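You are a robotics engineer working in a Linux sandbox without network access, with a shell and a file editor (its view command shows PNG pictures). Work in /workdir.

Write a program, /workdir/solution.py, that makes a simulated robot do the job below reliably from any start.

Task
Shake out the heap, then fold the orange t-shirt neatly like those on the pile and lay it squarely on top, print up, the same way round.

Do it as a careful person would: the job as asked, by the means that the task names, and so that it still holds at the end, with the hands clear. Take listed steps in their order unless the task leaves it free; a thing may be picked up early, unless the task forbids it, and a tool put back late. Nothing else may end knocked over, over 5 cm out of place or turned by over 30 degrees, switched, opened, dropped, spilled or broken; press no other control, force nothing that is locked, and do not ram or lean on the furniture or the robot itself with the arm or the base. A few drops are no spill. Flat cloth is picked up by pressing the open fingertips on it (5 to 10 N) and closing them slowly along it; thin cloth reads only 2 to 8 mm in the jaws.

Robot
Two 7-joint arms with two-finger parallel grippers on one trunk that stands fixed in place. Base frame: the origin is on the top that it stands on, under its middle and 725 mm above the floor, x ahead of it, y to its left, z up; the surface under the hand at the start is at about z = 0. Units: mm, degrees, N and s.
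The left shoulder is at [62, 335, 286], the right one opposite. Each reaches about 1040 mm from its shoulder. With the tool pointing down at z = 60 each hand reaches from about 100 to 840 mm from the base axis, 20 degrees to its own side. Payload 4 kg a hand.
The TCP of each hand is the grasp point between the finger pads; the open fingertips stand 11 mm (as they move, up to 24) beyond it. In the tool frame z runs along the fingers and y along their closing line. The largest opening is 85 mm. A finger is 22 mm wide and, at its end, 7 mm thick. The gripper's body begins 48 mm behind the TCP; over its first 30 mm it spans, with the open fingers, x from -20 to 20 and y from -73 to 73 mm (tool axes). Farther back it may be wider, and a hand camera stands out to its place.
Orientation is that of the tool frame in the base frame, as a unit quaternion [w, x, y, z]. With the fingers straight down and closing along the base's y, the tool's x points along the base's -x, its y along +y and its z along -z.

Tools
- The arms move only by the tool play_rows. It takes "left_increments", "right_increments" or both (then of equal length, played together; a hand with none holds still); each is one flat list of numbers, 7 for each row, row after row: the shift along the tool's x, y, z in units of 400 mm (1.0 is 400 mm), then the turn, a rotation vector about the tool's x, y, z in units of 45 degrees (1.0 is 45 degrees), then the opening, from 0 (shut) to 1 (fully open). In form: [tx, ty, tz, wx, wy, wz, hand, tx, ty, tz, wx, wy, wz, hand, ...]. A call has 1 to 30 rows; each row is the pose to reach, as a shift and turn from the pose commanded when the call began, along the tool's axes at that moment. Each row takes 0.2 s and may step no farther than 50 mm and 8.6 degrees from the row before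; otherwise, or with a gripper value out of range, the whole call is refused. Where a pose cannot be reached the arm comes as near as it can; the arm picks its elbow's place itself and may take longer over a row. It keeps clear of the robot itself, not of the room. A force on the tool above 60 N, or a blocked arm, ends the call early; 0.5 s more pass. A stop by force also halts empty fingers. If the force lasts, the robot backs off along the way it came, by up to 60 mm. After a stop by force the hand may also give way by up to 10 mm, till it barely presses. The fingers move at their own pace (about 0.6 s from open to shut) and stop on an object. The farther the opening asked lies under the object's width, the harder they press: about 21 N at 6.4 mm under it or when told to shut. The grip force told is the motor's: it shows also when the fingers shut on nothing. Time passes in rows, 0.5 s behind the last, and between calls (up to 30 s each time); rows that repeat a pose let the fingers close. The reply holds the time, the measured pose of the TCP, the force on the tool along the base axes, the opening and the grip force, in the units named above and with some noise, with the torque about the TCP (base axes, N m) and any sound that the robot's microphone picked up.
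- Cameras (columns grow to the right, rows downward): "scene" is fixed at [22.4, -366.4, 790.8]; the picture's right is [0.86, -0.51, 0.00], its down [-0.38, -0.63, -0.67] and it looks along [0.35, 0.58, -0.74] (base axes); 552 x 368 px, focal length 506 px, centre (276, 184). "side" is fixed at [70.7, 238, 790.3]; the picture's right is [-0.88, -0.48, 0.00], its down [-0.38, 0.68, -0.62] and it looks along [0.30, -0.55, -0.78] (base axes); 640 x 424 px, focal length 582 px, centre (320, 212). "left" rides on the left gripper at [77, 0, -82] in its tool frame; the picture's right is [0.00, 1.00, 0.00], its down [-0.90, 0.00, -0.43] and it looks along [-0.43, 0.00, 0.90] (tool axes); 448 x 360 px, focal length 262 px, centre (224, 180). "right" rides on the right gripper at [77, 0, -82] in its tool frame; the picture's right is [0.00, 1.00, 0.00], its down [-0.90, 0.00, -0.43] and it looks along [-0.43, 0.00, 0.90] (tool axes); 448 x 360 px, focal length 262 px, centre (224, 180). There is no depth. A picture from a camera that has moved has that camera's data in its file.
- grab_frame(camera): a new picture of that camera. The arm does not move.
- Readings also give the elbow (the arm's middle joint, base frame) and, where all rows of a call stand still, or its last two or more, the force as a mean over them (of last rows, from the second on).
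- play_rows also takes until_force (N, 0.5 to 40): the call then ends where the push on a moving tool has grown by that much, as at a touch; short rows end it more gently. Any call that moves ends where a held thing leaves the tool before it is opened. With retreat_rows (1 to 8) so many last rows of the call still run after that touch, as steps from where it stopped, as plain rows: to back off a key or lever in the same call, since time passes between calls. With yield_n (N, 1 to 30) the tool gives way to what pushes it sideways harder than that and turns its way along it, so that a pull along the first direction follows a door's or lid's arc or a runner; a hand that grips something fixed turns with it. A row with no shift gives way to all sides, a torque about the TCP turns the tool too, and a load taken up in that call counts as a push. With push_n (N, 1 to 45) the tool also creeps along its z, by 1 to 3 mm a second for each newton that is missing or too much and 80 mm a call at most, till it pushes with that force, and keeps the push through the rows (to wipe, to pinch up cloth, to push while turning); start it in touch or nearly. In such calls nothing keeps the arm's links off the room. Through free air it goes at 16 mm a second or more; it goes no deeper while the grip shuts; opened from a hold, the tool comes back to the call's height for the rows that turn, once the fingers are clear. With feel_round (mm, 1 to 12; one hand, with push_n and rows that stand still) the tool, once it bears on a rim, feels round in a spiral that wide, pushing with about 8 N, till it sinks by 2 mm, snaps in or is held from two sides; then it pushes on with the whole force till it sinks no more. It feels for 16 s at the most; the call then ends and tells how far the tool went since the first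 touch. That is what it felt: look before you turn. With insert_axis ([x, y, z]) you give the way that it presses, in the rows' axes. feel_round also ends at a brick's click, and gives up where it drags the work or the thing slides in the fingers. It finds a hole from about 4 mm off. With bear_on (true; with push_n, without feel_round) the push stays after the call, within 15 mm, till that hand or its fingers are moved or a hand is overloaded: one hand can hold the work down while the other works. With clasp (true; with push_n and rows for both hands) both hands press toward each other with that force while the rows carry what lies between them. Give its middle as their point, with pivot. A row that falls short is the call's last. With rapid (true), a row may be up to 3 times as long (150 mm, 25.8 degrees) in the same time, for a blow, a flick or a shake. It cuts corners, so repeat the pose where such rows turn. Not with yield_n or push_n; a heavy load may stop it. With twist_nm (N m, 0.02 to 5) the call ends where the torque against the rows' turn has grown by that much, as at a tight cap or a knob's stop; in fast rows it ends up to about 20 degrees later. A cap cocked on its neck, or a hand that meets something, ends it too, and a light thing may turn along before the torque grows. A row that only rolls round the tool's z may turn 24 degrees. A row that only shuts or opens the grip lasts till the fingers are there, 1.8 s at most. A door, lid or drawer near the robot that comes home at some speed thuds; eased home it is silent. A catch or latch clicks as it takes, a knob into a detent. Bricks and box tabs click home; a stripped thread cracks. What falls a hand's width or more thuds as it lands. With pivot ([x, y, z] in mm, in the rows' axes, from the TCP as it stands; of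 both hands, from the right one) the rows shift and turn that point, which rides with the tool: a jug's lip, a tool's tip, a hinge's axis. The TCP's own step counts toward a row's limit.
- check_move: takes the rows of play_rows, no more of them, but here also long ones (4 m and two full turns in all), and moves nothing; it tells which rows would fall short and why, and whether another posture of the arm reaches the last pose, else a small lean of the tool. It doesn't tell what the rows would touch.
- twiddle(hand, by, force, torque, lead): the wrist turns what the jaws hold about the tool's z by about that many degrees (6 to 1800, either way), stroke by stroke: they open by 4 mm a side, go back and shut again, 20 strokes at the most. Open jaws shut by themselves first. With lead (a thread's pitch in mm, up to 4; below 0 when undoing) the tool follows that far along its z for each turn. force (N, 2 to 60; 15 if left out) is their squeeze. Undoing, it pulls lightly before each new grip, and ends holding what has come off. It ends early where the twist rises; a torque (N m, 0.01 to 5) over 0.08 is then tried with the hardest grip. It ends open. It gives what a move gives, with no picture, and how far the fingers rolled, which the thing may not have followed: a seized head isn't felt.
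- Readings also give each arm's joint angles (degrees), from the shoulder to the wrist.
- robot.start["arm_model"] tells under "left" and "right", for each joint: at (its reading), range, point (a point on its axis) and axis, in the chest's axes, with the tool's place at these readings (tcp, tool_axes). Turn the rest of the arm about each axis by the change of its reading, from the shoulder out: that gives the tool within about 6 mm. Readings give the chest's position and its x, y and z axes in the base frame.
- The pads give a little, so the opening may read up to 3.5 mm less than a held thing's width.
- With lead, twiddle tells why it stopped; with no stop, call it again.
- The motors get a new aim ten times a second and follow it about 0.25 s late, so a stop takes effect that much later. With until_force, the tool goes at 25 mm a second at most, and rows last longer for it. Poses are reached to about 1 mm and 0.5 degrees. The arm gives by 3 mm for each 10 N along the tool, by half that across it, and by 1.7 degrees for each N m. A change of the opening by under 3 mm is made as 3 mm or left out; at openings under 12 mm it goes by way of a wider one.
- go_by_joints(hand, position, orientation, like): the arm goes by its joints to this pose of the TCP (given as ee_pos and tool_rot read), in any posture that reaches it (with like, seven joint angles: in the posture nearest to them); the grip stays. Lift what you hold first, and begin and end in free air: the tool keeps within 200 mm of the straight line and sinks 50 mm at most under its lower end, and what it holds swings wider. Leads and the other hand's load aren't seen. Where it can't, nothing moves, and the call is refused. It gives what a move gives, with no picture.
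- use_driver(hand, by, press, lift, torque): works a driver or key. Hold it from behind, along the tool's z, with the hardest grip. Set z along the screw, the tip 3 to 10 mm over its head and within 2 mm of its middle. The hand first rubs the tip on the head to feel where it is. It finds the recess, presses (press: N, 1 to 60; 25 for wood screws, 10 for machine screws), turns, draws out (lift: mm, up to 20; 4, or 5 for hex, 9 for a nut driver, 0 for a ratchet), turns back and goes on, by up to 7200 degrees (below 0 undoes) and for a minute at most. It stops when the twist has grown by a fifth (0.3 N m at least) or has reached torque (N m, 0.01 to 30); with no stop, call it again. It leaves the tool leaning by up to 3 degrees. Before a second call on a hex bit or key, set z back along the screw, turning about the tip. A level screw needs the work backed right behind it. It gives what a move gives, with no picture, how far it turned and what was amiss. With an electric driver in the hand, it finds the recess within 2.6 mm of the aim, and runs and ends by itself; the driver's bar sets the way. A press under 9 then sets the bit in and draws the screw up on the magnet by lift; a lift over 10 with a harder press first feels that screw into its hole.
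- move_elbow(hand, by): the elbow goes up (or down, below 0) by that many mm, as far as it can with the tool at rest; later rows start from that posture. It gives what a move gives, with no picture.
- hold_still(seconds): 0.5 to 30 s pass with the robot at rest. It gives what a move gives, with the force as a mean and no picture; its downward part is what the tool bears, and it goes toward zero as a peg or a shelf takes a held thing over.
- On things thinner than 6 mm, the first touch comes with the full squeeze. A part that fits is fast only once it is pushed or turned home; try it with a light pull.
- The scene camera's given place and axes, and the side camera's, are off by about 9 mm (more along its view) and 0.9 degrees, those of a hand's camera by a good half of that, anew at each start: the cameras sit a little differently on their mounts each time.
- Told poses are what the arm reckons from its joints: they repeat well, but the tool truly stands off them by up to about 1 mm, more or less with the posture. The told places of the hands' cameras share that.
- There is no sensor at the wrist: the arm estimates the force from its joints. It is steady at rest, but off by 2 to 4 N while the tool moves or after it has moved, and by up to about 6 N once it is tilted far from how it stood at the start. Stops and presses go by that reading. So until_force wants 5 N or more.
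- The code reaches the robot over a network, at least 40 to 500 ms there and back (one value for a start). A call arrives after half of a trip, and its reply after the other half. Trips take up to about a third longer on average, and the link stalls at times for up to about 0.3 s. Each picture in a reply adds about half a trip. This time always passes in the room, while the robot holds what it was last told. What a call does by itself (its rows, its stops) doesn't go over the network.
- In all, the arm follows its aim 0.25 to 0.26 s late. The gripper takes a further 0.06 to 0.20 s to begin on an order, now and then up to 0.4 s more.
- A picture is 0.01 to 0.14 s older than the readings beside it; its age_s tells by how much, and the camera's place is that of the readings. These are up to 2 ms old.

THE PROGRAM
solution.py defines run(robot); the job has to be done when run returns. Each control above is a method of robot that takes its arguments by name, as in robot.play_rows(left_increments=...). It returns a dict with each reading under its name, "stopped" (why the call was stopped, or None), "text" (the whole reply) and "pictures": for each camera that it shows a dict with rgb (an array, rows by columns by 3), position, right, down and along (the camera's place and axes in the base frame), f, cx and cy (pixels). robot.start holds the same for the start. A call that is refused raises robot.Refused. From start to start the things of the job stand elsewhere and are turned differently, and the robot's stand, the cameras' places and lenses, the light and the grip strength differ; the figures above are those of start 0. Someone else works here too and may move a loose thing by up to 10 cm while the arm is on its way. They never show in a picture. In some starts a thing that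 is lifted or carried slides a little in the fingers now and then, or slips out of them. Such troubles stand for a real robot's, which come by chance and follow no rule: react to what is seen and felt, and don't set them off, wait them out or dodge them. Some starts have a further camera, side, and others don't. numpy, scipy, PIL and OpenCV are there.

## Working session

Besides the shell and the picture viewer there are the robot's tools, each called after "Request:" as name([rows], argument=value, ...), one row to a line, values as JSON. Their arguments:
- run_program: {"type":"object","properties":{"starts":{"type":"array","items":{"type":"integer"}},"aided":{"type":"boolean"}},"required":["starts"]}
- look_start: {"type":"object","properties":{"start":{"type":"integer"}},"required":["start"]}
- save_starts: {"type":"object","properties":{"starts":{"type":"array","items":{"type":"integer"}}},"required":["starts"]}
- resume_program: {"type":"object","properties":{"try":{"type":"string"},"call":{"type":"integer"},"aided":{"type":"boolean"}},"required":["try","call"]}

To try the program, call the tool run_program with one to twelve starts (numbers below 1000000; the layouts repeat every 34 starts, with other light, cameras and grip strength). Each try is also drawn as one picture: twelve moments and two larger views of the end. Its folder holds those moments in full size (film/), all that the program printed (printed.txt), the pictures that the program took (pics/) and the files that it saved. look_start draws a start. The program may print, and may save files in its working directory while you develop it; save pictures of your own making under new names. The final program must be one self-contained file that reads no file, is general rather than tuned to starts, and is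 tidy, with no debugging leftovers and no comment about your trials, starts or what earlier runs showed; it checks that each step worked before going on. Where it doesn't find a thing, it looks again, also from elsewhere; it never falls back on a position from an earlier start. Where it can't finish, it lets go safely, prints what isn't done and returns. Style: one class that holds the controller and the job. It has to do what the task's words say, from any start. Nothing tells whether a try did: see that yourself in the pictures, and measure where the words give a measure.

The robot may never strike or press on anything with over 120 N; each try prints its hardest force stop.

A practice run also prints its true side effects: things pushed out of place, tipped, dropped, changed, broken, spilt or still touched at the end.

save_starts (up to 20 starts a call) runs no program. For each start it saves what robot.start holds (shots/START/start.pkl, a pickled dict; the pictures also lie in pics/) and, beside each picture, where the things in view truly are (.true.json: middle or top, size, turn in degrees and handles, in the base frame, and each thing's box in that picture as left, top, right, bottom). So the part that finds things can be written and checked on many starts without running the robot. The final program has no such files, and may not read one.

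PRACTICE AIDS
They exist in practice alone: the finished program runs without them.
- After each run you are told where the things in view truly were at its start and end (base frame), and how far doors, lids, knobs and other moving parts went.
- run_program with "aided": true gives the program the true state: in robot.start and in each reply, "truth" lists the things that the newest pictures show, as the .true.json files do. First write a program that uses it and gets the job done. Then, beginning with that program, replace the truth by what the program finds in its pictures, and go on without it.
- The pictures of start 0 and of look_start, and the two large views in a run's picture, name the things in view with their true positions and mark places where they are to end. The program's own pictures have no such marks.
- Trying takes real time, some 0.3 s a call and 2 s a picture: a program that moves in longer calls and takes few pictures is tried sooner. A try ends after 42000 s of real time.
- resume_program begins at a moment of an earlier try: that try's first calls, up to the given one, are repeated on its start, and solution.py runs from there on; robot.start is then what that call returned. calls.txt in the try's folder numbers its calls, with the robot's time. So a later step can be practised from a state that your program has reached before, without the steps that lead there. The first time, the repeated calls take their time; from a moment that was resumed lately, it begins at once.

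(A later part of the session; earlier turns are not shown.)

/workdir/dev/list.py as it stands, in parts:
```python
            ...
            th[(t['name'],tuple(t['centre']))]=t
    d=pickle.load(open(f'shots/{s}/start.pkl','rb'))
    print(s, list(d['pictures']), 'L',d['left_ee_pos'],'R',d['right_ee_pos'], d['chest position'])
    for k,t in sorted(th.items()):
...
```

View /workdir/dev/m_side0.jpg

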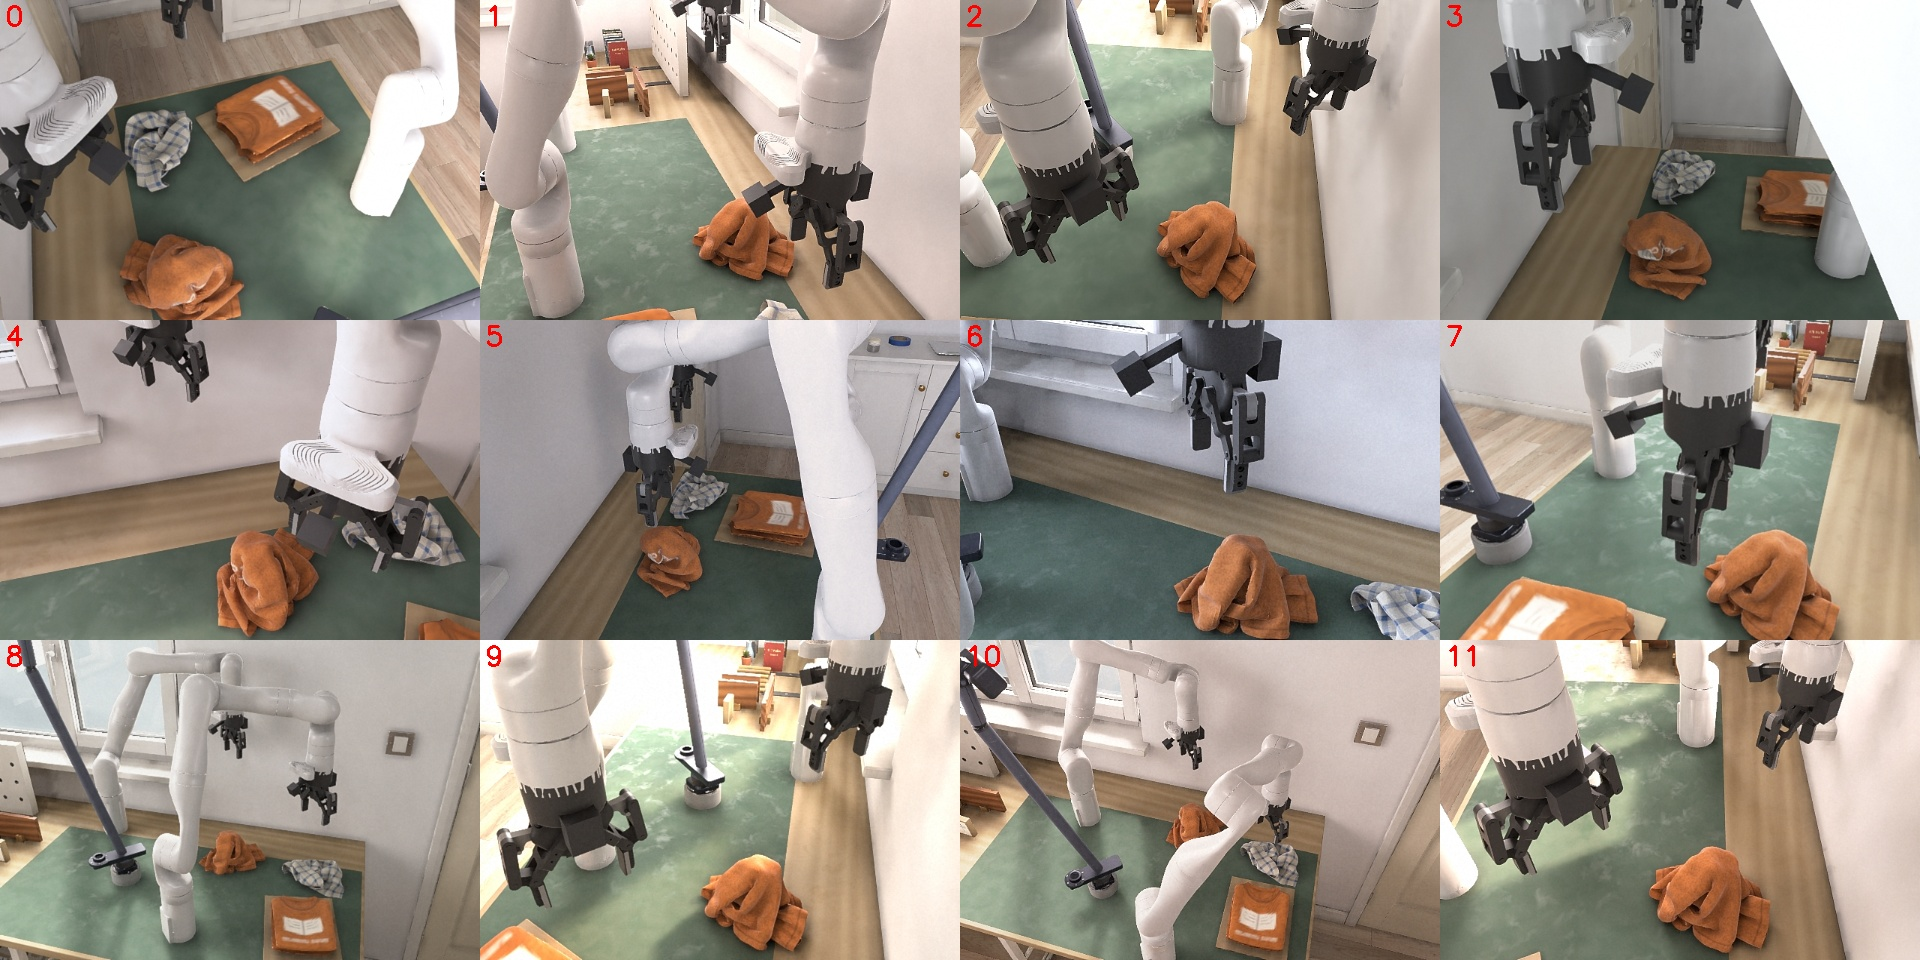

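View /workdir/dev/m_scene0.jpg

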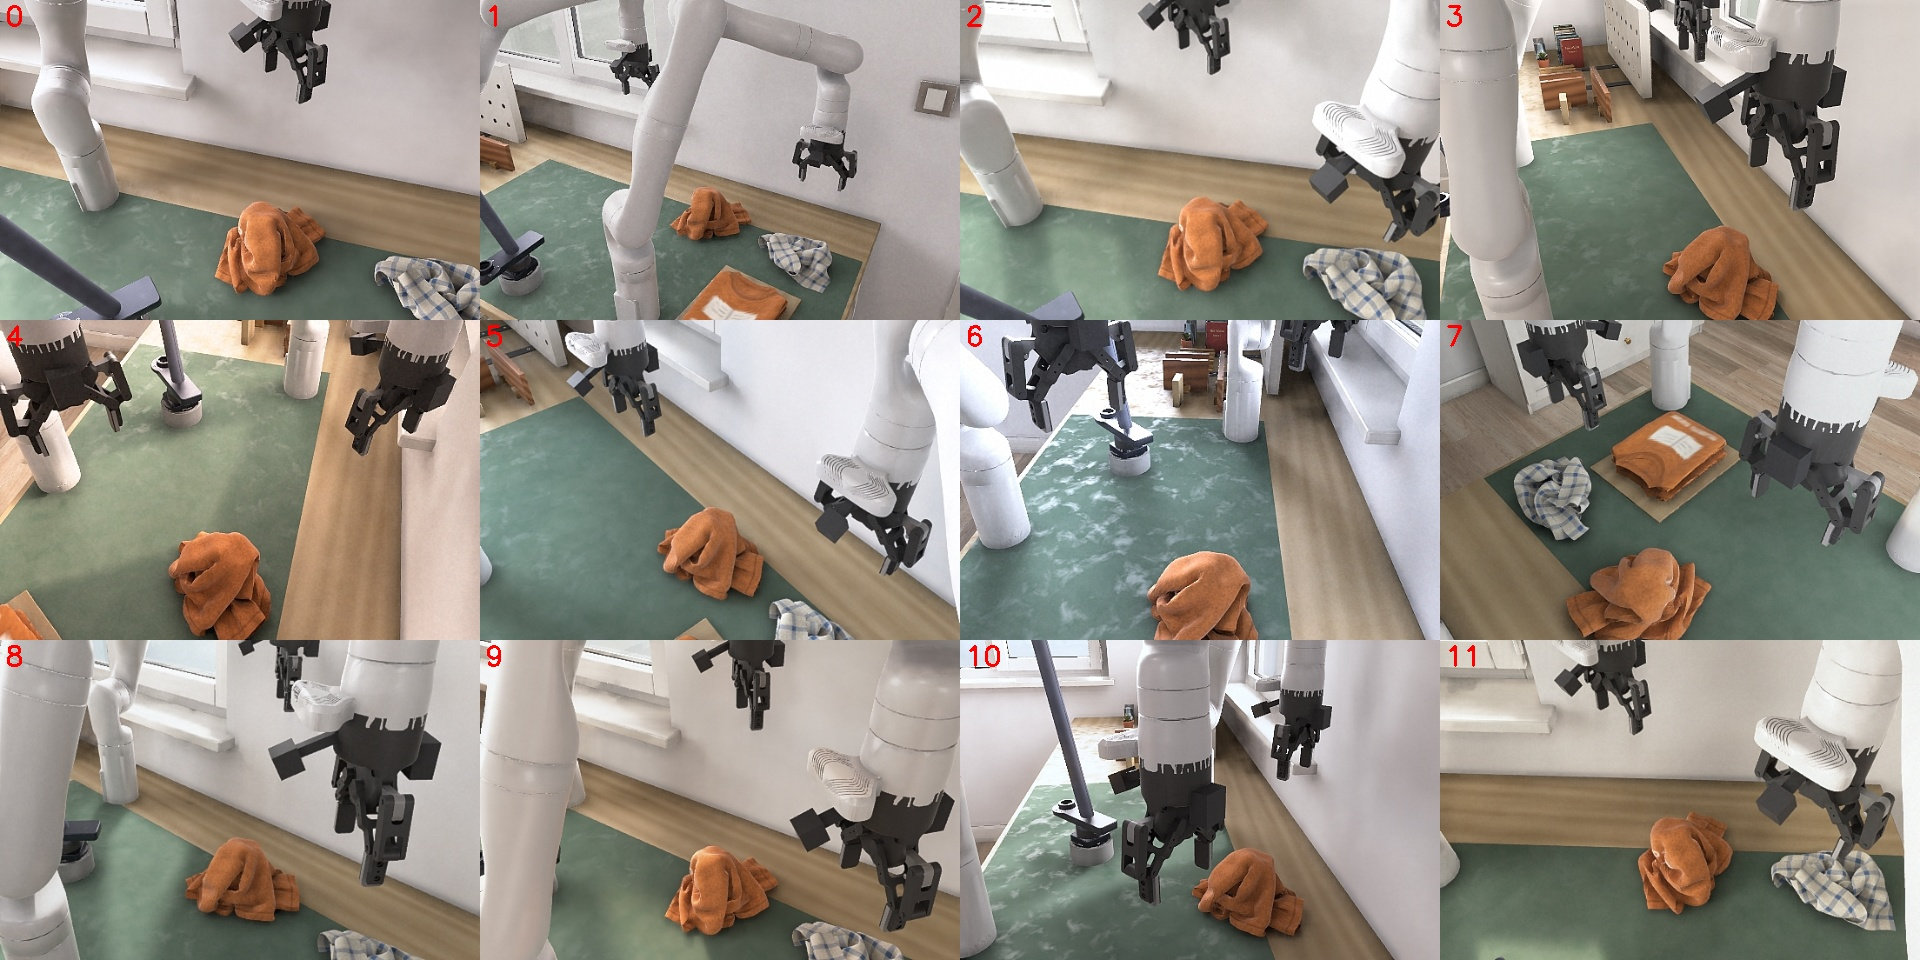

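```bash
cd /workdir; cat > dev/ortho.py <<'E'
import pickle,numpy as np,cv2,sys
def ortho(p,x0,x1,y0,y1,res,z=0):
    xs=np.arange(x1,x0,-res); ys=np.arange(y1,y0,-res)
    X,Y=np.meshgrid(xs,ys,indexing='ij')
    P=np.stack([X,Y,np.full_like(X,z)],-1)-np.array(p['position'])
    d=P@np.array(p['along']); 
    u=(P@np.array(p['right']))/d*p['f']+p['cx']; v=(P@np.array(p['down']))/d*p['f']+p['cy']
    h,w=p['rgb'].shape[:2]
    ok=(d>0)&(u>0)&(u<w-1)&(v>0)&(v<h-1)
    im=cv2.remap(p['rgb'],u.astype('f4')-.5,v.astype('f4')-.5,cv2.INTER_LINEAR)
    return im,ok
if __name__=='__main__':
  for g in range(3):
    ims=[]
    for s in range(g*12,g*12+12):
        out=np.zeros((400,480,3),np.uint8)
        if s<34:
            d=pickle.load(open(f'shots/{s}/start.pkl','rb'))
            for c in ('side','scene','left','right'):
                im,ok=ortho(d['pictures'][c],-300.,900.,-900.,540.,3.)
                if c in('left','right'): ok&=~((im.max(-1)<90)&(np.ptp(im,axis=-1)<15))
                out[ok]=im[ok]
            for (x,y) in ((60,330),(60,-330),(0,0)):
                cv2.circle(out,(int((540-y)/3),int((900-x)/3)),15 if x else 3,(255,0,0),2)
            for c in ('side','scene'):
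                x,y,z=d['pictures'][c]['position']; cv2.circle(out,(int((540-y)/3),int((900-x)/3)),5,(0,0,255) if c=='side' else (0,255,255),-1)
                print(s,c,np.round(d['pictures'][c]['position']),d['pictures'][c]['rgb'].shape,round(d['pictures'][c]['f']),end=' | ')
            print([ (d['pictures'][c]['rgb'].shape,round(d['pictures'][c]['f'])) for c in ('left','right')])
        cv2.putText(out,str(s),(5,25),0,0.9,(255,0,0),2); ims.append(out)
    M=np.vstack([np.hstack(ims[i*4:i*4+4]) for i in range(3)])
    cv2.imwrite(f'dev/o{g}.jpg',M[...,::-1])
E
python3 dev/ortho.py
```

```text
0 side [ 71. 238. 790.] (424, 640, 3) 582 | 0 scene [  22. -366.  791.] (368, 552, 3) 506 | [((360, 448, 3), 262), ((360, 448, 3), 262)]
1 side [ 173. -983.  635.] (424, 640, 3) 582 | 1 scene [-484. -830.  825.] (368, 552, 3) 506 | [((360, 448, 3), 262), ((360, 448, 3), 262)]
2 side [ 700. -289.  780.] (424, 640, 3) 582 | 2 scene [  86. -365.  780.] (368, 552, 3) 506 | [((360, 448, 3), 262), ((360, 448, 3), 262)]
3 side [292. 367. 630.] (424, 640, 3) 582 | 3 scene [ 145. -852.  630.] (368, 552, 3) 506 | [((360, 448, 3), 262), ((360, 448, 3), 262)]
4 side [  58. -352.  725.] (424, 640, 3) 582 | 4 scene [ 822. -332.  724.] (368, 552, 3) 506 | [((360, 448, 3), 262), ((360, 448, 3), 262)]
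5 side [168. 826. 813.] (424, 640, 3) 582 | 5 scene [ 115. -398.  753.] (368, 552, 3) 506 | [((360, 448, 3), 262), ((360, 448, 3), 262)]
6 side [ 210. -638.  571.] (424, 640, 3) 582 | 6 scene [ 820. -496.  571.] (368, 552, 3) 506 | [((360, 448, 3), 262), ((360, 448, 3), 262)]
7 side [ 550. -476.  553.] (424, 640, 3) 582 | 7 scene [695. 365. 675.] (368, 552, 3) 506 | [((360, 448, 3), 262), ((360, 448, 3), 262)]
8 side [ -276. -1253.   976.] (424, 640, 3) 582 | 8 scene [ 301. -792.  595.] (368, 552, 3) 506 | [((360, 448, 3), 262), ((360, 448, 3), 262)]
9 side [ 844. -511.  706.] (424, 640, 3) 582 | 9 scene [ 249. -709.  706.] (368, 552, 3) 506 | [((360, 448, 3), 262), ((360, 448, 3), 262)]
10 side [-122. -903. 1292.] (424, 640, 3) 582 | 10 scene [ 778. -558.  555.] (368, 552, 3) 506 | [((360, 448, 3), 262), ((360, 448, 3), 262)]
11 side [ 707. -323.  739.] (424, 640, 3) 582 | 11 scene [  86. -336.  739.] (368, 552, 3) 506 | [((360, 448, 3), 262), ((360, 448, 3), 262)]
12 side [ 318. -599.  722.] (424, 640, 3) 582 | 12 scene [1139. -637.  850.] (368, 552, 3) 506 | [((360, 448, 3), 262), ((360, 448, 3), 262)]
13 side [ -169. -1221.  1113.] (424, 640, 3) 582 | 13 scene [ 127. -712.  649.] (368, 552, 3) 506 | [((360, 448, 3), 262), ((360, 448, 3), 262)]
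14 side [   4. -326.  768.] (424, 640, 3) 582 | 14 scene [ 737. -279.  768.] (368, 552, 3) 506 | [((360, 448, 3), 262), ((360, 448, 3), 262)]
15 side [640. 603. 763.] (424, 640, 3) 582 | 15 scene [ 186. -961.  589.] (368, 552, 3) 506 | [((360, 448, 3), 262), ((360, 448, 3), 262)]
16 side [ 719. -369.  701.] (424, 640, 3) 582 | 16 scene [ 22. 352. 701.] (368, 552, 3) 506 | [((360, 448, 3), 262), ((360, 448, 3), 262)]
17 side [  28. -340.  666.] (424, 640, 3) 582 | 17 scene [ 739. -559.  570.] (368, 552, 3) 506 | [((360, 448, 3), 262), ((360, 448, 3), 262)]
18 side [  87. -430.  704.] (424, 640, 3) 582 | 18 scene [ 844. -486.  613.] (368, 552, 3) 506 | [((360, 448, 3), 262), ((360, 448, 3), 262)]
19 side [  70. -382.  745.] (424, 640, 3) 582 | 19 scene [ 807. -414.  615.] (368, 552, 3) 506 | [((360, 448, 3), 262), ((360, 448, 3), 262)]
20 side [168. 277. 784.] (424, 640, 3) 582 | 20 scene [ 767. -276.  785.] (368, 552, 3) 506 | [((360, 448, 3), 262), ((360, 448, 3), 262)]
21 side [ -398. -1110.  1288.] (424, 640, 3) 582 | 21 scene [-135. -500.  823.] (368, 552, 3) 506 | [((360, 448, 3), 262), ((360, 448, 3), 262)]
22 side [595. 236. 717.] (424, 640, 3) 582 | 22 scene [ 101. -788.  757.] (368, 552, 3) 506 | [((360, 448, 3), 262), ((360, 448, 3), 262)]
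23 side [361. 370. 586.] (424, 640, 3) 582 | 23 scene [-397. -276.  586.] (368, 552, 3) 506 | [((360, 448, 3), 262), ((360, 448, 3), 262)]
24 side [ 794. -490.  656.] (424, 640, 3) 582 | 24 scene [  65. -439.  758.] (368, 552, 3) 506 | [((360, 448, 3), 262), ((360, 448, 3), 262)]
25 side [ 135. -404.  797.] (424, 640, 3) 582 | 25 scene [ 822. -398.  701.] (368, 552, 3) 506 | [((360, 448, 3), 262), ((360, 448, 3), 262)]
26 side [310. 360. 728.] (424, 640, 3) 582 | 26 scene [ 738. -265.  728.] (368, 552, 3) 506 | [((360, 448, 3), 262), ((360, 448, 3), 262)]
27 side [ 244. -617.  596.] (424, 640, 3) 582 | 27 scene [ 893. -466.  556.] (368, 552, 3) 506 | [((360, 448, 3), 262), ((360, 448, 3), 262)]
28 side [ 315. -650.  601.] (424, 640, 3) 582 | 28 scene [ 894. -367.  628.] (368, 552, 3) 506 | [((360, 448, 3), 262), ((360, 448, 3), 262)]
29 side [ 217. -607.  620.] (424, 640, 3) 582 | 29 scene [ 864. -432.  585.] (368, 552, 3) 506 | [((360, 448, 3), 262), ((360, 448, 3), 262)]
30 side [ 108. -602.  644.] (424, 640, 3) 582 | 30 scene [ 821. -376.  803.] (368, 552, 3) 506 | [((360, 448, 3), 262), ((360, 448, 3), 262)]
31 side [ 888. -335.  651.] (424, 640, 3) 582 | 31 scene [   4. -381.  650.] (368, 552, 3) 506 | [((360, 448, 3), 262), ((360, 448, 3), 262)]
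32 side [  26. -331.  792.] (424, 640, 3) 582 | 32 scene [-126.  430.  574.] (368, 552, 3) 506 | [((360, 448, 3), 262), ((360, 448, 3), 262)]
33 side [ 578. -900.  769.] (424, 640, 3) 582 | 33 scene [ 890. -361.  581.] (368, 552, 3) 506 | [((360, 448, 3), 262), ((360, 448, 3), 262)]
```

View /workdir/dev/o0.jpg

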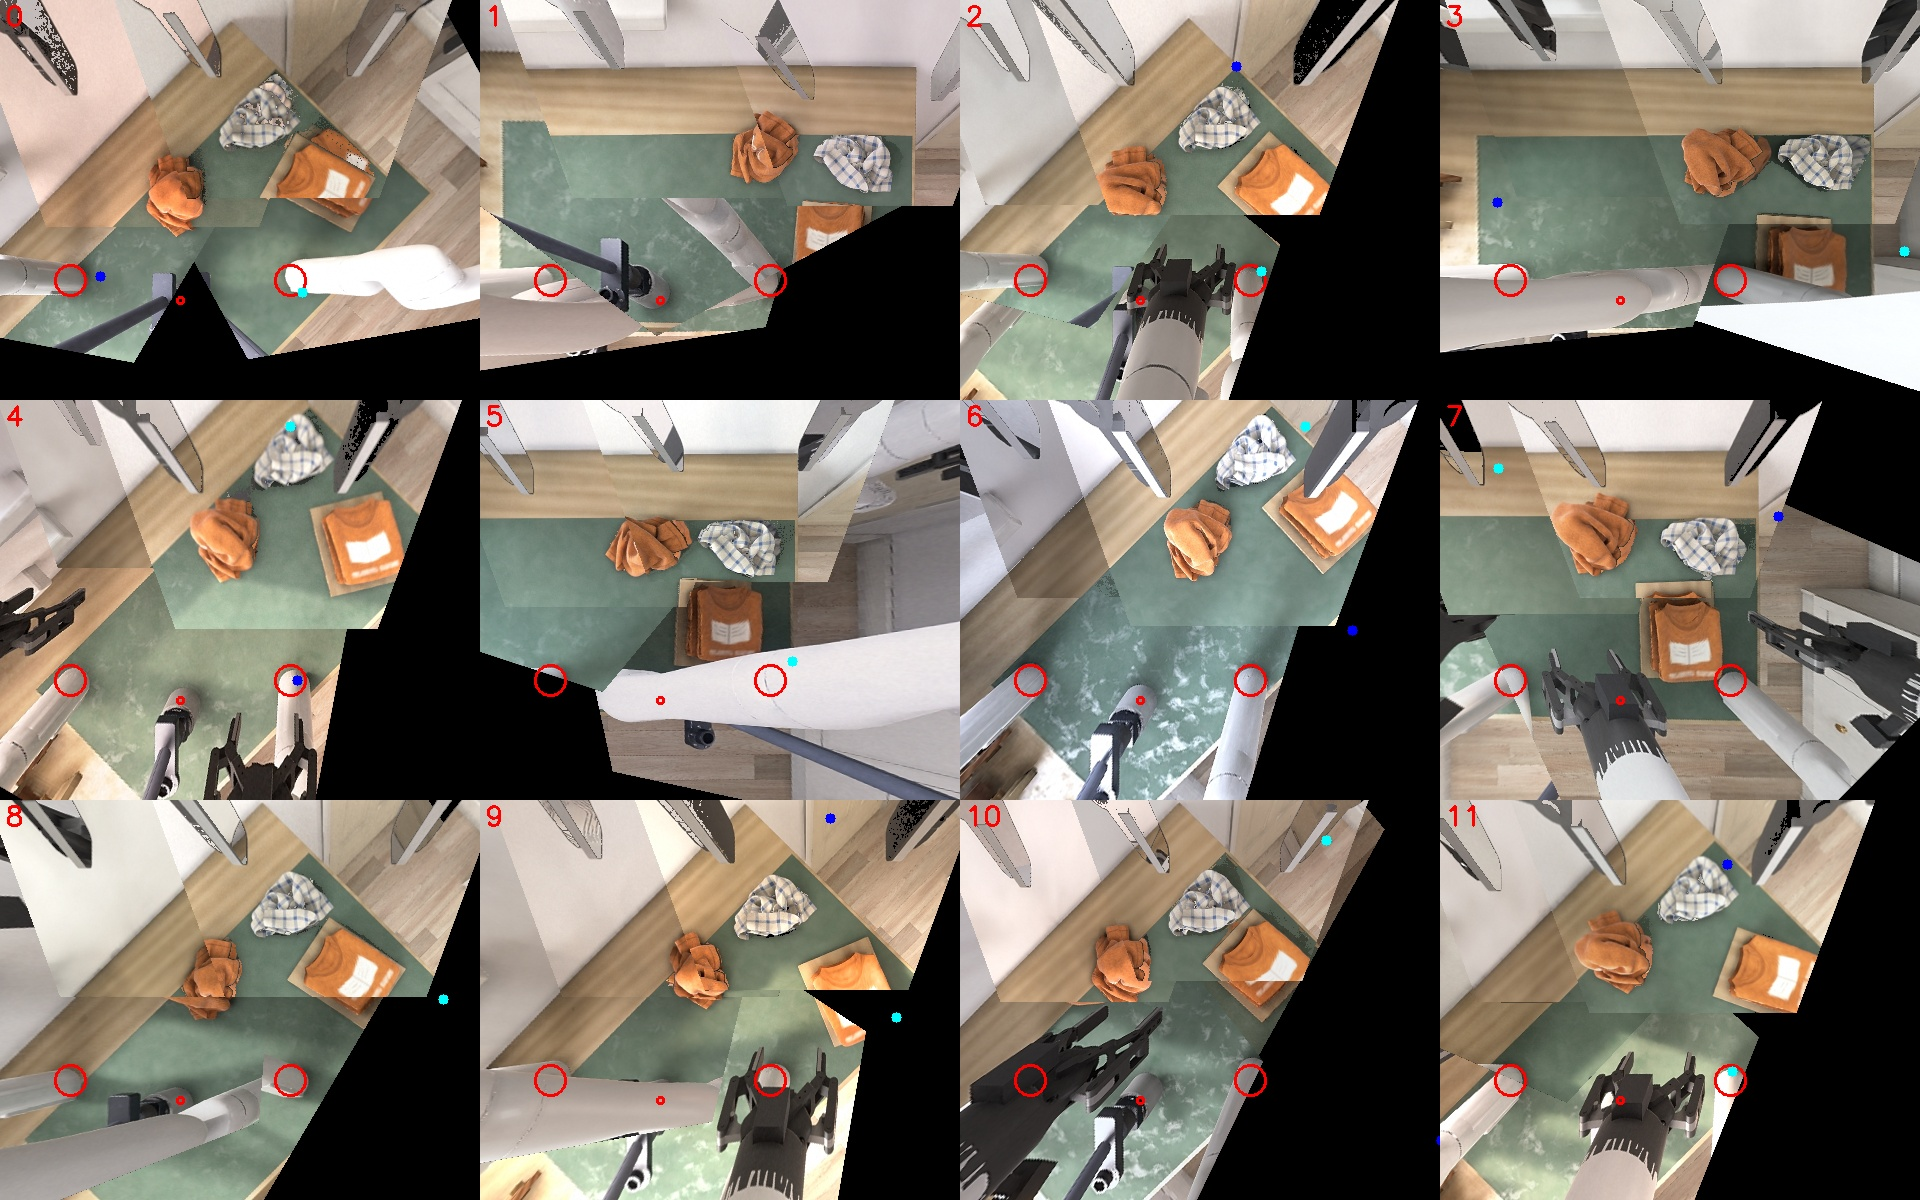

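View /workdir/dev/o1.jpg

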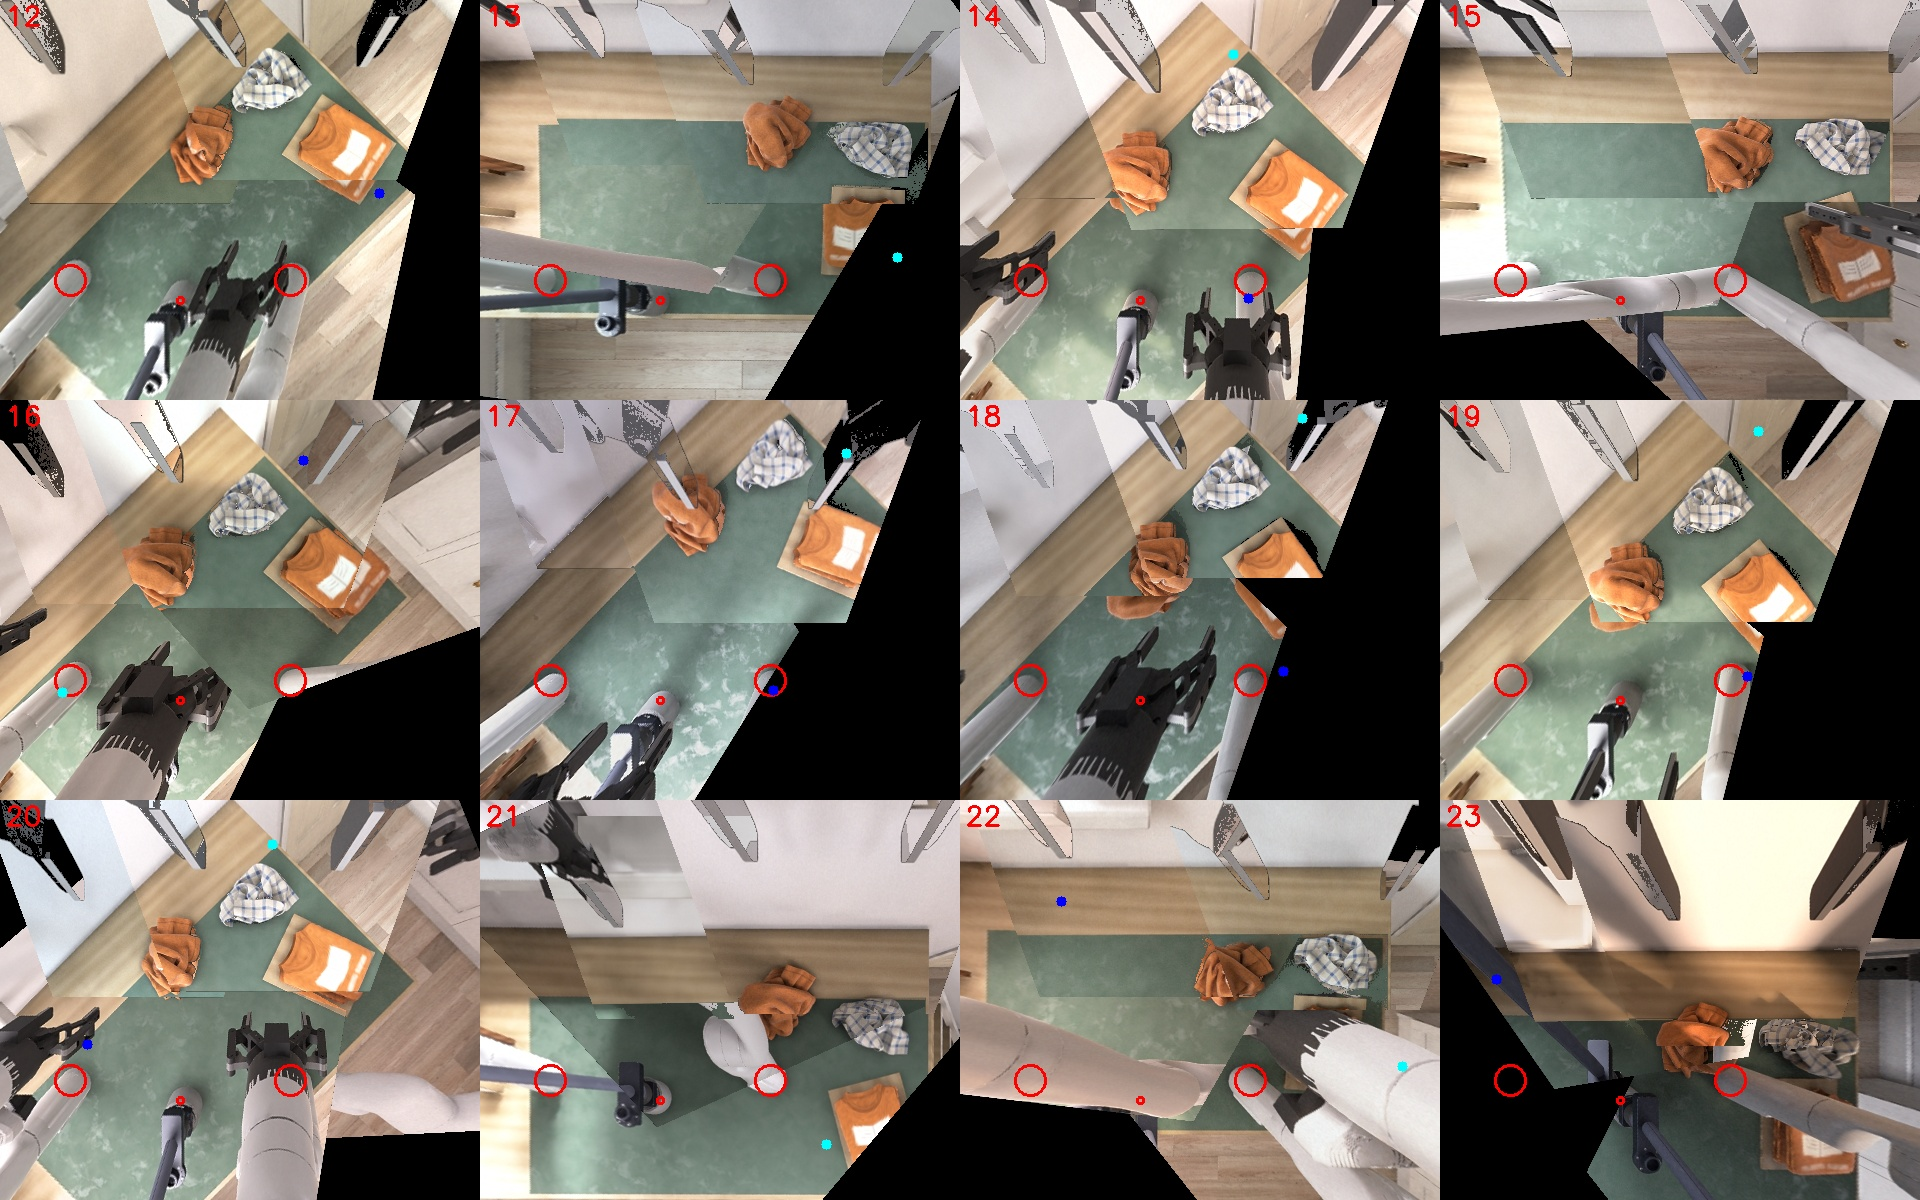

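```bash
cd /workdir; cat > dev/list2.py <<'E'
import json,glob,pickle,numpy as np
for s in range(34):
    th={}
    for f in glob.glob(f'shots/{s}/pics/*.true.json'):
        for t in json.load(open(f))['things']:
            th[t['name']]=t
    h=th['orange t-shirt']
    oc=np.array(h['own_corners'])[:,:2]; c=np.array(h['centre'][:2])
    ang=np.degrees(np.arctan2(*(oc[2]-c)[::-1]))
    d=th.get('checked duster')
    if d:
        doc=np.array(d['own_corners'])[:,:2]; dang=np.degrees(np.arctan2(*(doc[3]-doc[1])[::-1]))
    else: dang=np.nan
    a=np.radians(ang); R=np.array([[np.cos(a),np.sin(a)],[-np.sin(a),np.cos(a)]])
    print(s,round(ang),np.round(dang),np.round((oc-c)@R.T).tolist(),np.round(R@(np.array(h['neck'][:2])-c)), d and d['centre'])
E
python3 dev/list2.py
```

```text
0 -10 -75.0 [[-31.0, -73.0], [-5.0, -4.0], [111.0, 0.0], [-93.0, -15.0]] [58. 65.] [525.0, -221.0, 21.0]
1 -61 -120.0 [[-31.0, -73.0], [-6.0, -5.0], [111.0, 0.0], [-93.0, -15.0]] [58. 64.] [415.0, -577.0, 21.0]
2 -12 -75.0 [[-32.0, -73.0], [-6.0, -4.0], [110.0, 0.0], [-94.0, -15.0]] [57. 65.] [525.0, -221.0, 21.0]
3 -72 -120.0 [[-32.0, -73.0], [-6.0, -4.0], [111.0, -0.0], [-93.0, -14.0]] [59. 65.] [415.0, -577.0, 21.0]
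4 -21 nan [[-31.0, -73.0], [-7.0, -5.0], [110.0, -0.0], [-94.0, -15.0]] [57. 66.] None
5 -85 -120.0 [[-31.0, -73.0], [-6.0, -4.0], [110.0, -0.0], [-93.0, -14.0]] [58. 66.] [465.0, -227.0, 21.0]
6 -42 nan [[-31.0, -73.0], [-6.0, -4.0], [110.0, 0.0], [-93.0, -15.0]] [58. 64.] None
7 -40 -120.0 [[-31.0, -73.0], [-6.0, -5.0], [111.0, -0.0], [-93.0, -15.0]] [58. 65.] [465.0, -227.0, 21.0]
8 -29 -75.0 [[-31.0, -72.0], [-6.0, -4.0], [111.0, 0.0], [-93.0, -15.0]] [58. 65.] [560.0, -327.0, 21.0]
9 4 -75.0 [[-32.0, -72.0], [-6.0, -4.0], [110.0, 0.0], [-93.0, -14.0]] [58. 64.] [560.0, -327.0, 21.0]
10 -11 -75.0 [[-32.0, -72.0], [-6.0, -4.0], [110.0, -0.0], [-93.0, -14.0]] [59. 64.] [560.0, -186.0, 21.0]
11 5 -75.0 [[-32.0, -73.0], [-6.0, -4.0], [110.0, 0.0], [-94.0, -15.0]] [57. 65.] [595.0, -221.0, 21.0]
12 -38 -75.0 [[-31.0, -74.0], [-6.0, -5.0], [110.0, 0.0], [-93.0, -16.0]] [58. 64.] [631.0, -256.0, 21.0]
13 -53 -120.0 [[-31.0, -73.0], [-6.0, -4.0], [111.0, -0.0], [-93.0, -15.0]] [58. 65.] [465.0, -627.0, 21.0]
14 -17 -75.0 [[-31.0, -73.0], [-6.0, -5.0], [111.0, 0.0], [-93.0, -16.0]] [58. 64.] [560.0, -256.0, 21.0]
15 -50 -120.0 [[-31.0, -73.0], [-7.0, -5.0], [110.0, -0.0], [-94.0, -15.0]] [58. 65.] [465.0, -627.0, 21.0]
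16 -22 -75.0 [[-31.0, -73.0], [-7.0, -5.0], [110.0, -0.0], [-93.0, -15.0]] [58. 65.] [560.0, -186.0, 21.0]
17 -16 -75.0 [[-31.0, -73.0], [-6.0, -5.0], [110.0, -0.0], [-93.0, -15.0]] [57. 65.] [701.0, -327.0, 21.0]
18 -16 -75.0 [[-31.0, -73.0], [-6.0, -5.0], [110.0, -0.0], [-93.0, -15.0]] [58. 64.] [631.0, -256.0, 21.0]
19 -10 -75.0 [[-31.0, -72.0], [-6.0, -4.0], [111.0, 0.0], [-93.0, -14.0]] [58. 65.] [560.0, -256.0, 21.0]
20 -25 -75.0 [[-32.0, -72.0], [-7.0, -4.0], [110.0, 0.0], [-94.0, -14.0]] [58. 65.] [595.0, -221.0, 21.0]
21 -51 -120.0 [[-31.0, -73.0], [-6.0, -4.0], [111.0, 0.0], [-93.0, -15.0]] [58. 65.] [215.0, -627.0, 21.0]
22 -81 -120.0 [[-32.0, -73.0], [-7.0, -5.0], [110.0, -0.0], [-94.0, -16.0]] [58. 65.] [415.0, -577.0, 21.0]
23 -49 -120.0 [[-31.0, -74.0], [-7.0, -5.0], [111.0, 0.0], [-93.0, -15.0]] [58. 64.] [165.0, -527.0, 21.0]
24 -36 -75.0 [[-31.0, -72.0], [-6.0, -5.0], [110.0, 0.0], [-93.0, -15.0]] [58. 65.] [560.0, -256.0, 21.0]
25 -1 -75.0 [[-31.0, -73.0], [-6.0, -5.0], [111.0, 0.0], [-93.0, -15.0]] [58. 65.] [560.0, -256.0, 21.0]
26 -2 -75.0 [[-31.0, -72.0], [-6.0, -4.0], [110.0, 0.0], [-94.0, -13.0]] [59. 65.] [631.0, -256.0, 21.0]
27 -6 -75.0 [[-32.0, -74.0], [-7.0, -5.0], [110.0, -0.0], [-94.0, -16.0]] [57. 65.] [631.0, -256.0, 21.0]
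28 5 -75.0 [[-32.0, -72.0], [-6.0, -4.0], [110.0, 0.0], [-94.0, -15.0]] [58. 65.] [595.0, -221.0, 21.0]
29 -29 -75.0 [[-31.0, -73.0], [-7.0, -5.0], [110.0, -0.0], [-93.0, -15.0]] [57. 65.] [560.0, -186.0, 21.0]
30 -4 -75.0 [[-31.0, -73.0], [-7.0, -5.0], [110.0, -0.0], [-93.0, -16.0]] [57. 65.] [631.0, -256.0, 21.0]
31 -27 -75.0 [[-32.0, -72.0], [-7.0, -5.0], [110.0, -0.0], [-93.0, -14.0]] [58. 65.] [631.0, -256.0, 21.0]
32 -2 -75.0 [[-31.0, -72.0], [-6.0, -4.0], [111.0, 0.0], [-93.0, -14.0]] [59. 65.] [489.0, -186.0, 21.0]
33 -42 -75.0 [[-31.0, -73.0], [-7.0, -5.0], [110.0, -0.0], [-94.0, -15.0]] [58. 65.] [631.0, -256.0, 21.0]
```

View /workdir/dev/o2.jpg

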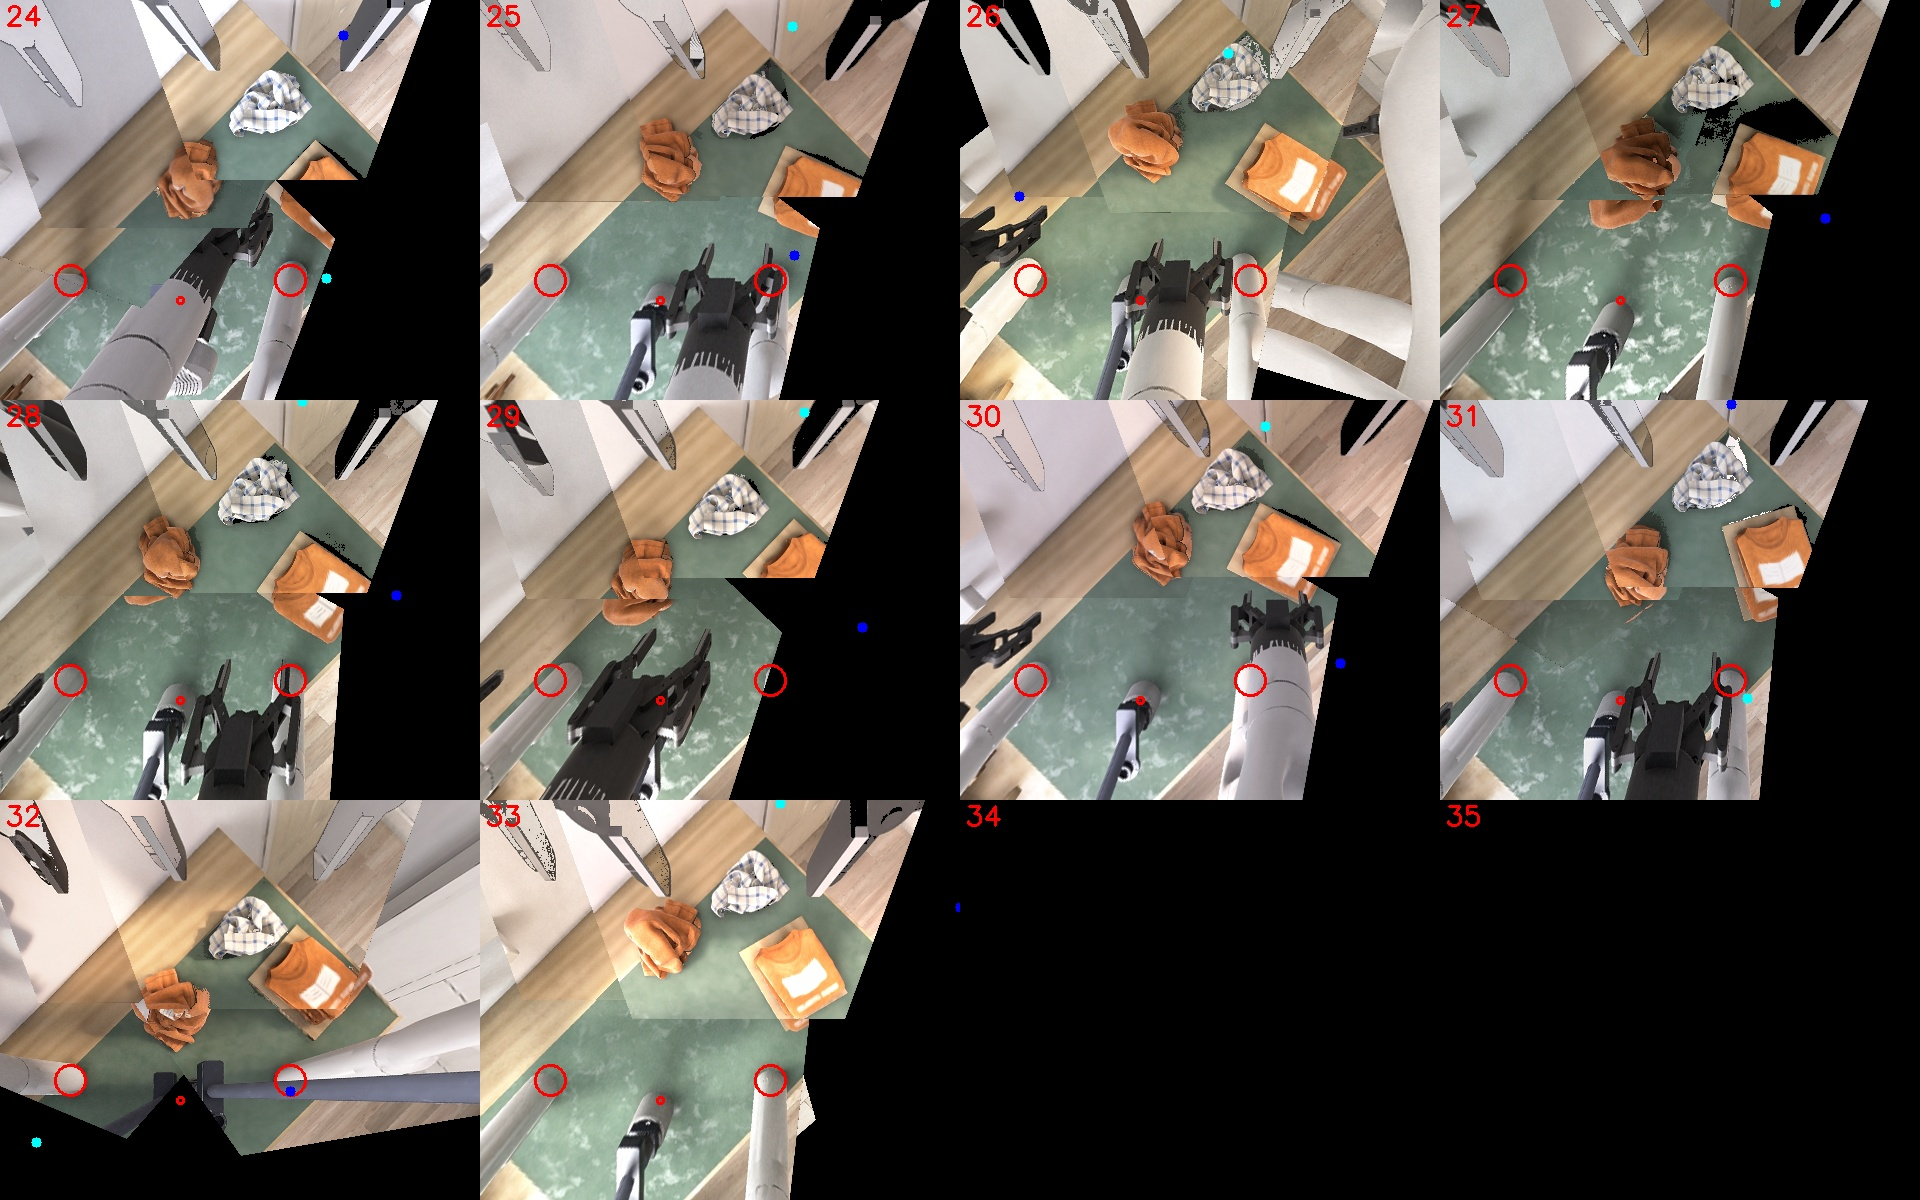

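```bash
cd /workdir; cat > dev/lib.py <<'E'
import numpy as np, cv2, time, pickle, os
from scipy.spatial.transform import Rotation as Rot
HANDS=('left','right')
def qrot(q): return Rot.from_quat([q[1],q[2],q[3],q[0]])
def down(yaw,pitch=0,roll=0):
    """fingers down; pitch>0 swings the fingers toward the heading yaw"""
    return Rot.from_euler('z',yaw,degrees=True)*Rot.from_euler('y',-pitch,degrees=True)*Rot.from_euler('x',roll,degrees=True)*Rot.from_euler('y',180,degrees=True)
class Bot:
    def __init__(s,robot):
        s.r=robot; s.last=robot.start; s.grip={h:(1.0 if robot.start[h+'_grip_width']>20 else 0.0) for h in HANDS}; s.t0=time.time(); s.n=0
    def pos(s,h): return np.array(s.last[h+'_ee_pos'],float)
    def rot(s,h): return qrot(s.last[h+'_tool_rot'])
    def log(s,tag=''):
        l=s.last
        print(f"[{time.time()-s.t0:6.0f}s sim {l['time']:.1f}] {tag}",*(f"{h[0]}:{l[h+'_ee_pos']} F{l[h+'_wrist_force']} w{l[h+'_grip_width']}" for h in HANDS),l.get('stopped'),flush=True)
    def rows(s,paths,**kw):
        """paths: hand -> list of (pos,rot,grip)"""
        n=len(next(iter(paths.values())))
        for i in range(0,n,30):
            a={}
            for h,P in paths.items():
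                p0,r0=s.pos(h),s.rot(h); inc=[]
                for p,r,g in P[i:i+30]:
                    inc+=list(r0.inv().apply(np.array(p)-p0)/400)+list(np.degrees((r0.inv()*r).as_rotvec())/45)+[g]
                a[h+'_increments']=[float(v) for v in inc]; s.grip[h]=P[i:i+30][-1][2]
            s.last=s.r.play_rows(**a,**kw)
            if s.last['stopped']: print('STOP',s.last['text']); break
        return s.last
    def move(s,step=45,astep=8,hold=0,**kw):
        """left=[(pos,rot,grip),...] waypoints, None keeps"""
        W={h:kw.pop(h) for h in HANDS if h in kw}
        W={h:(w if isinstance(w,list) else [w]) for h,w in W.items()}
        cur={h:(s.pos(h),s.rot(h),s.grip[h]) for h in W}; paths={h:[] for h in W}
        for k in range(len(next(iter(W.values())))):
            tg={}; n=1
            for h in W:
                w=list(W[h][k])+[None]*(3-len(W[h][k]))
                tg[h]=tuple(c if v is None else v for v,c in zip(w,cur[h]))
                tg[h]=(np.array(tg[h][0],float),)+tg[h][1:]
                n=max(n,int(np.ceil(np.linalg.norm(tg[h][0]-cur[h][0])/step)),int(np.ceil(np.degrees((cur[h][1].inv()*tg[h][1]).magnitude())/astep)))
            for h in W:
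                rv=(cur[h][1].inv()*tg[h][1]).as_rotvec()
                for i in range(1,n+1):
                    t=i/n; paths[h].append((cur[h][0]+(tg[h][0]-cur[h][0])*t,cur[h][1]*Rot.from_rotvec(rv*t),cur[h][2]+(tg[h][2]-cur[h][2])*t))
            cur=tg
        for h in W: paths[h]+=[paths[h][-1]]*hold
        return s.rows(paths,**kw)
    def snap(s,*cams):
        out=[]
        for c in cams:
            r=s.r.grab_frame(camera=c); out.append(r['pictures'][c]); s.n+=1
            s.truth=r.get('truth')
        return out
E
cat > solution.py <<'E'
import sys, os
sys.path.insert(0,'/workdir/dev')
from lib import *
def run(robot):
    print(os.getcwd(), os.cpu_count(), dir(robot))
    b=Bot(robot)
    c=np.array([469,-149,0.])
    b.move(right=([470,-150,200],down(0)),left=([300,250,400],down(-50,30))); b.log('over')
    print(b.last['text']); print(list(b.last['pictures']))
    b.move(right=([470,-150,60],),step=20); b.log('down')
    b.move(right=(None,None,0),hold=3); b.log('shut')
    b.move(right=([470,-150,560],),step=40); b.log('up')
    b.snap('left','right','scene','side'); b.log('pics')
    print(b.truth)
    robot.hold_still(seconds=2); b.log('hold')
    r=robot.hold_still(seconds=1); print(r['text']); b.log('hold')
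E
```

```text
(no output)
```

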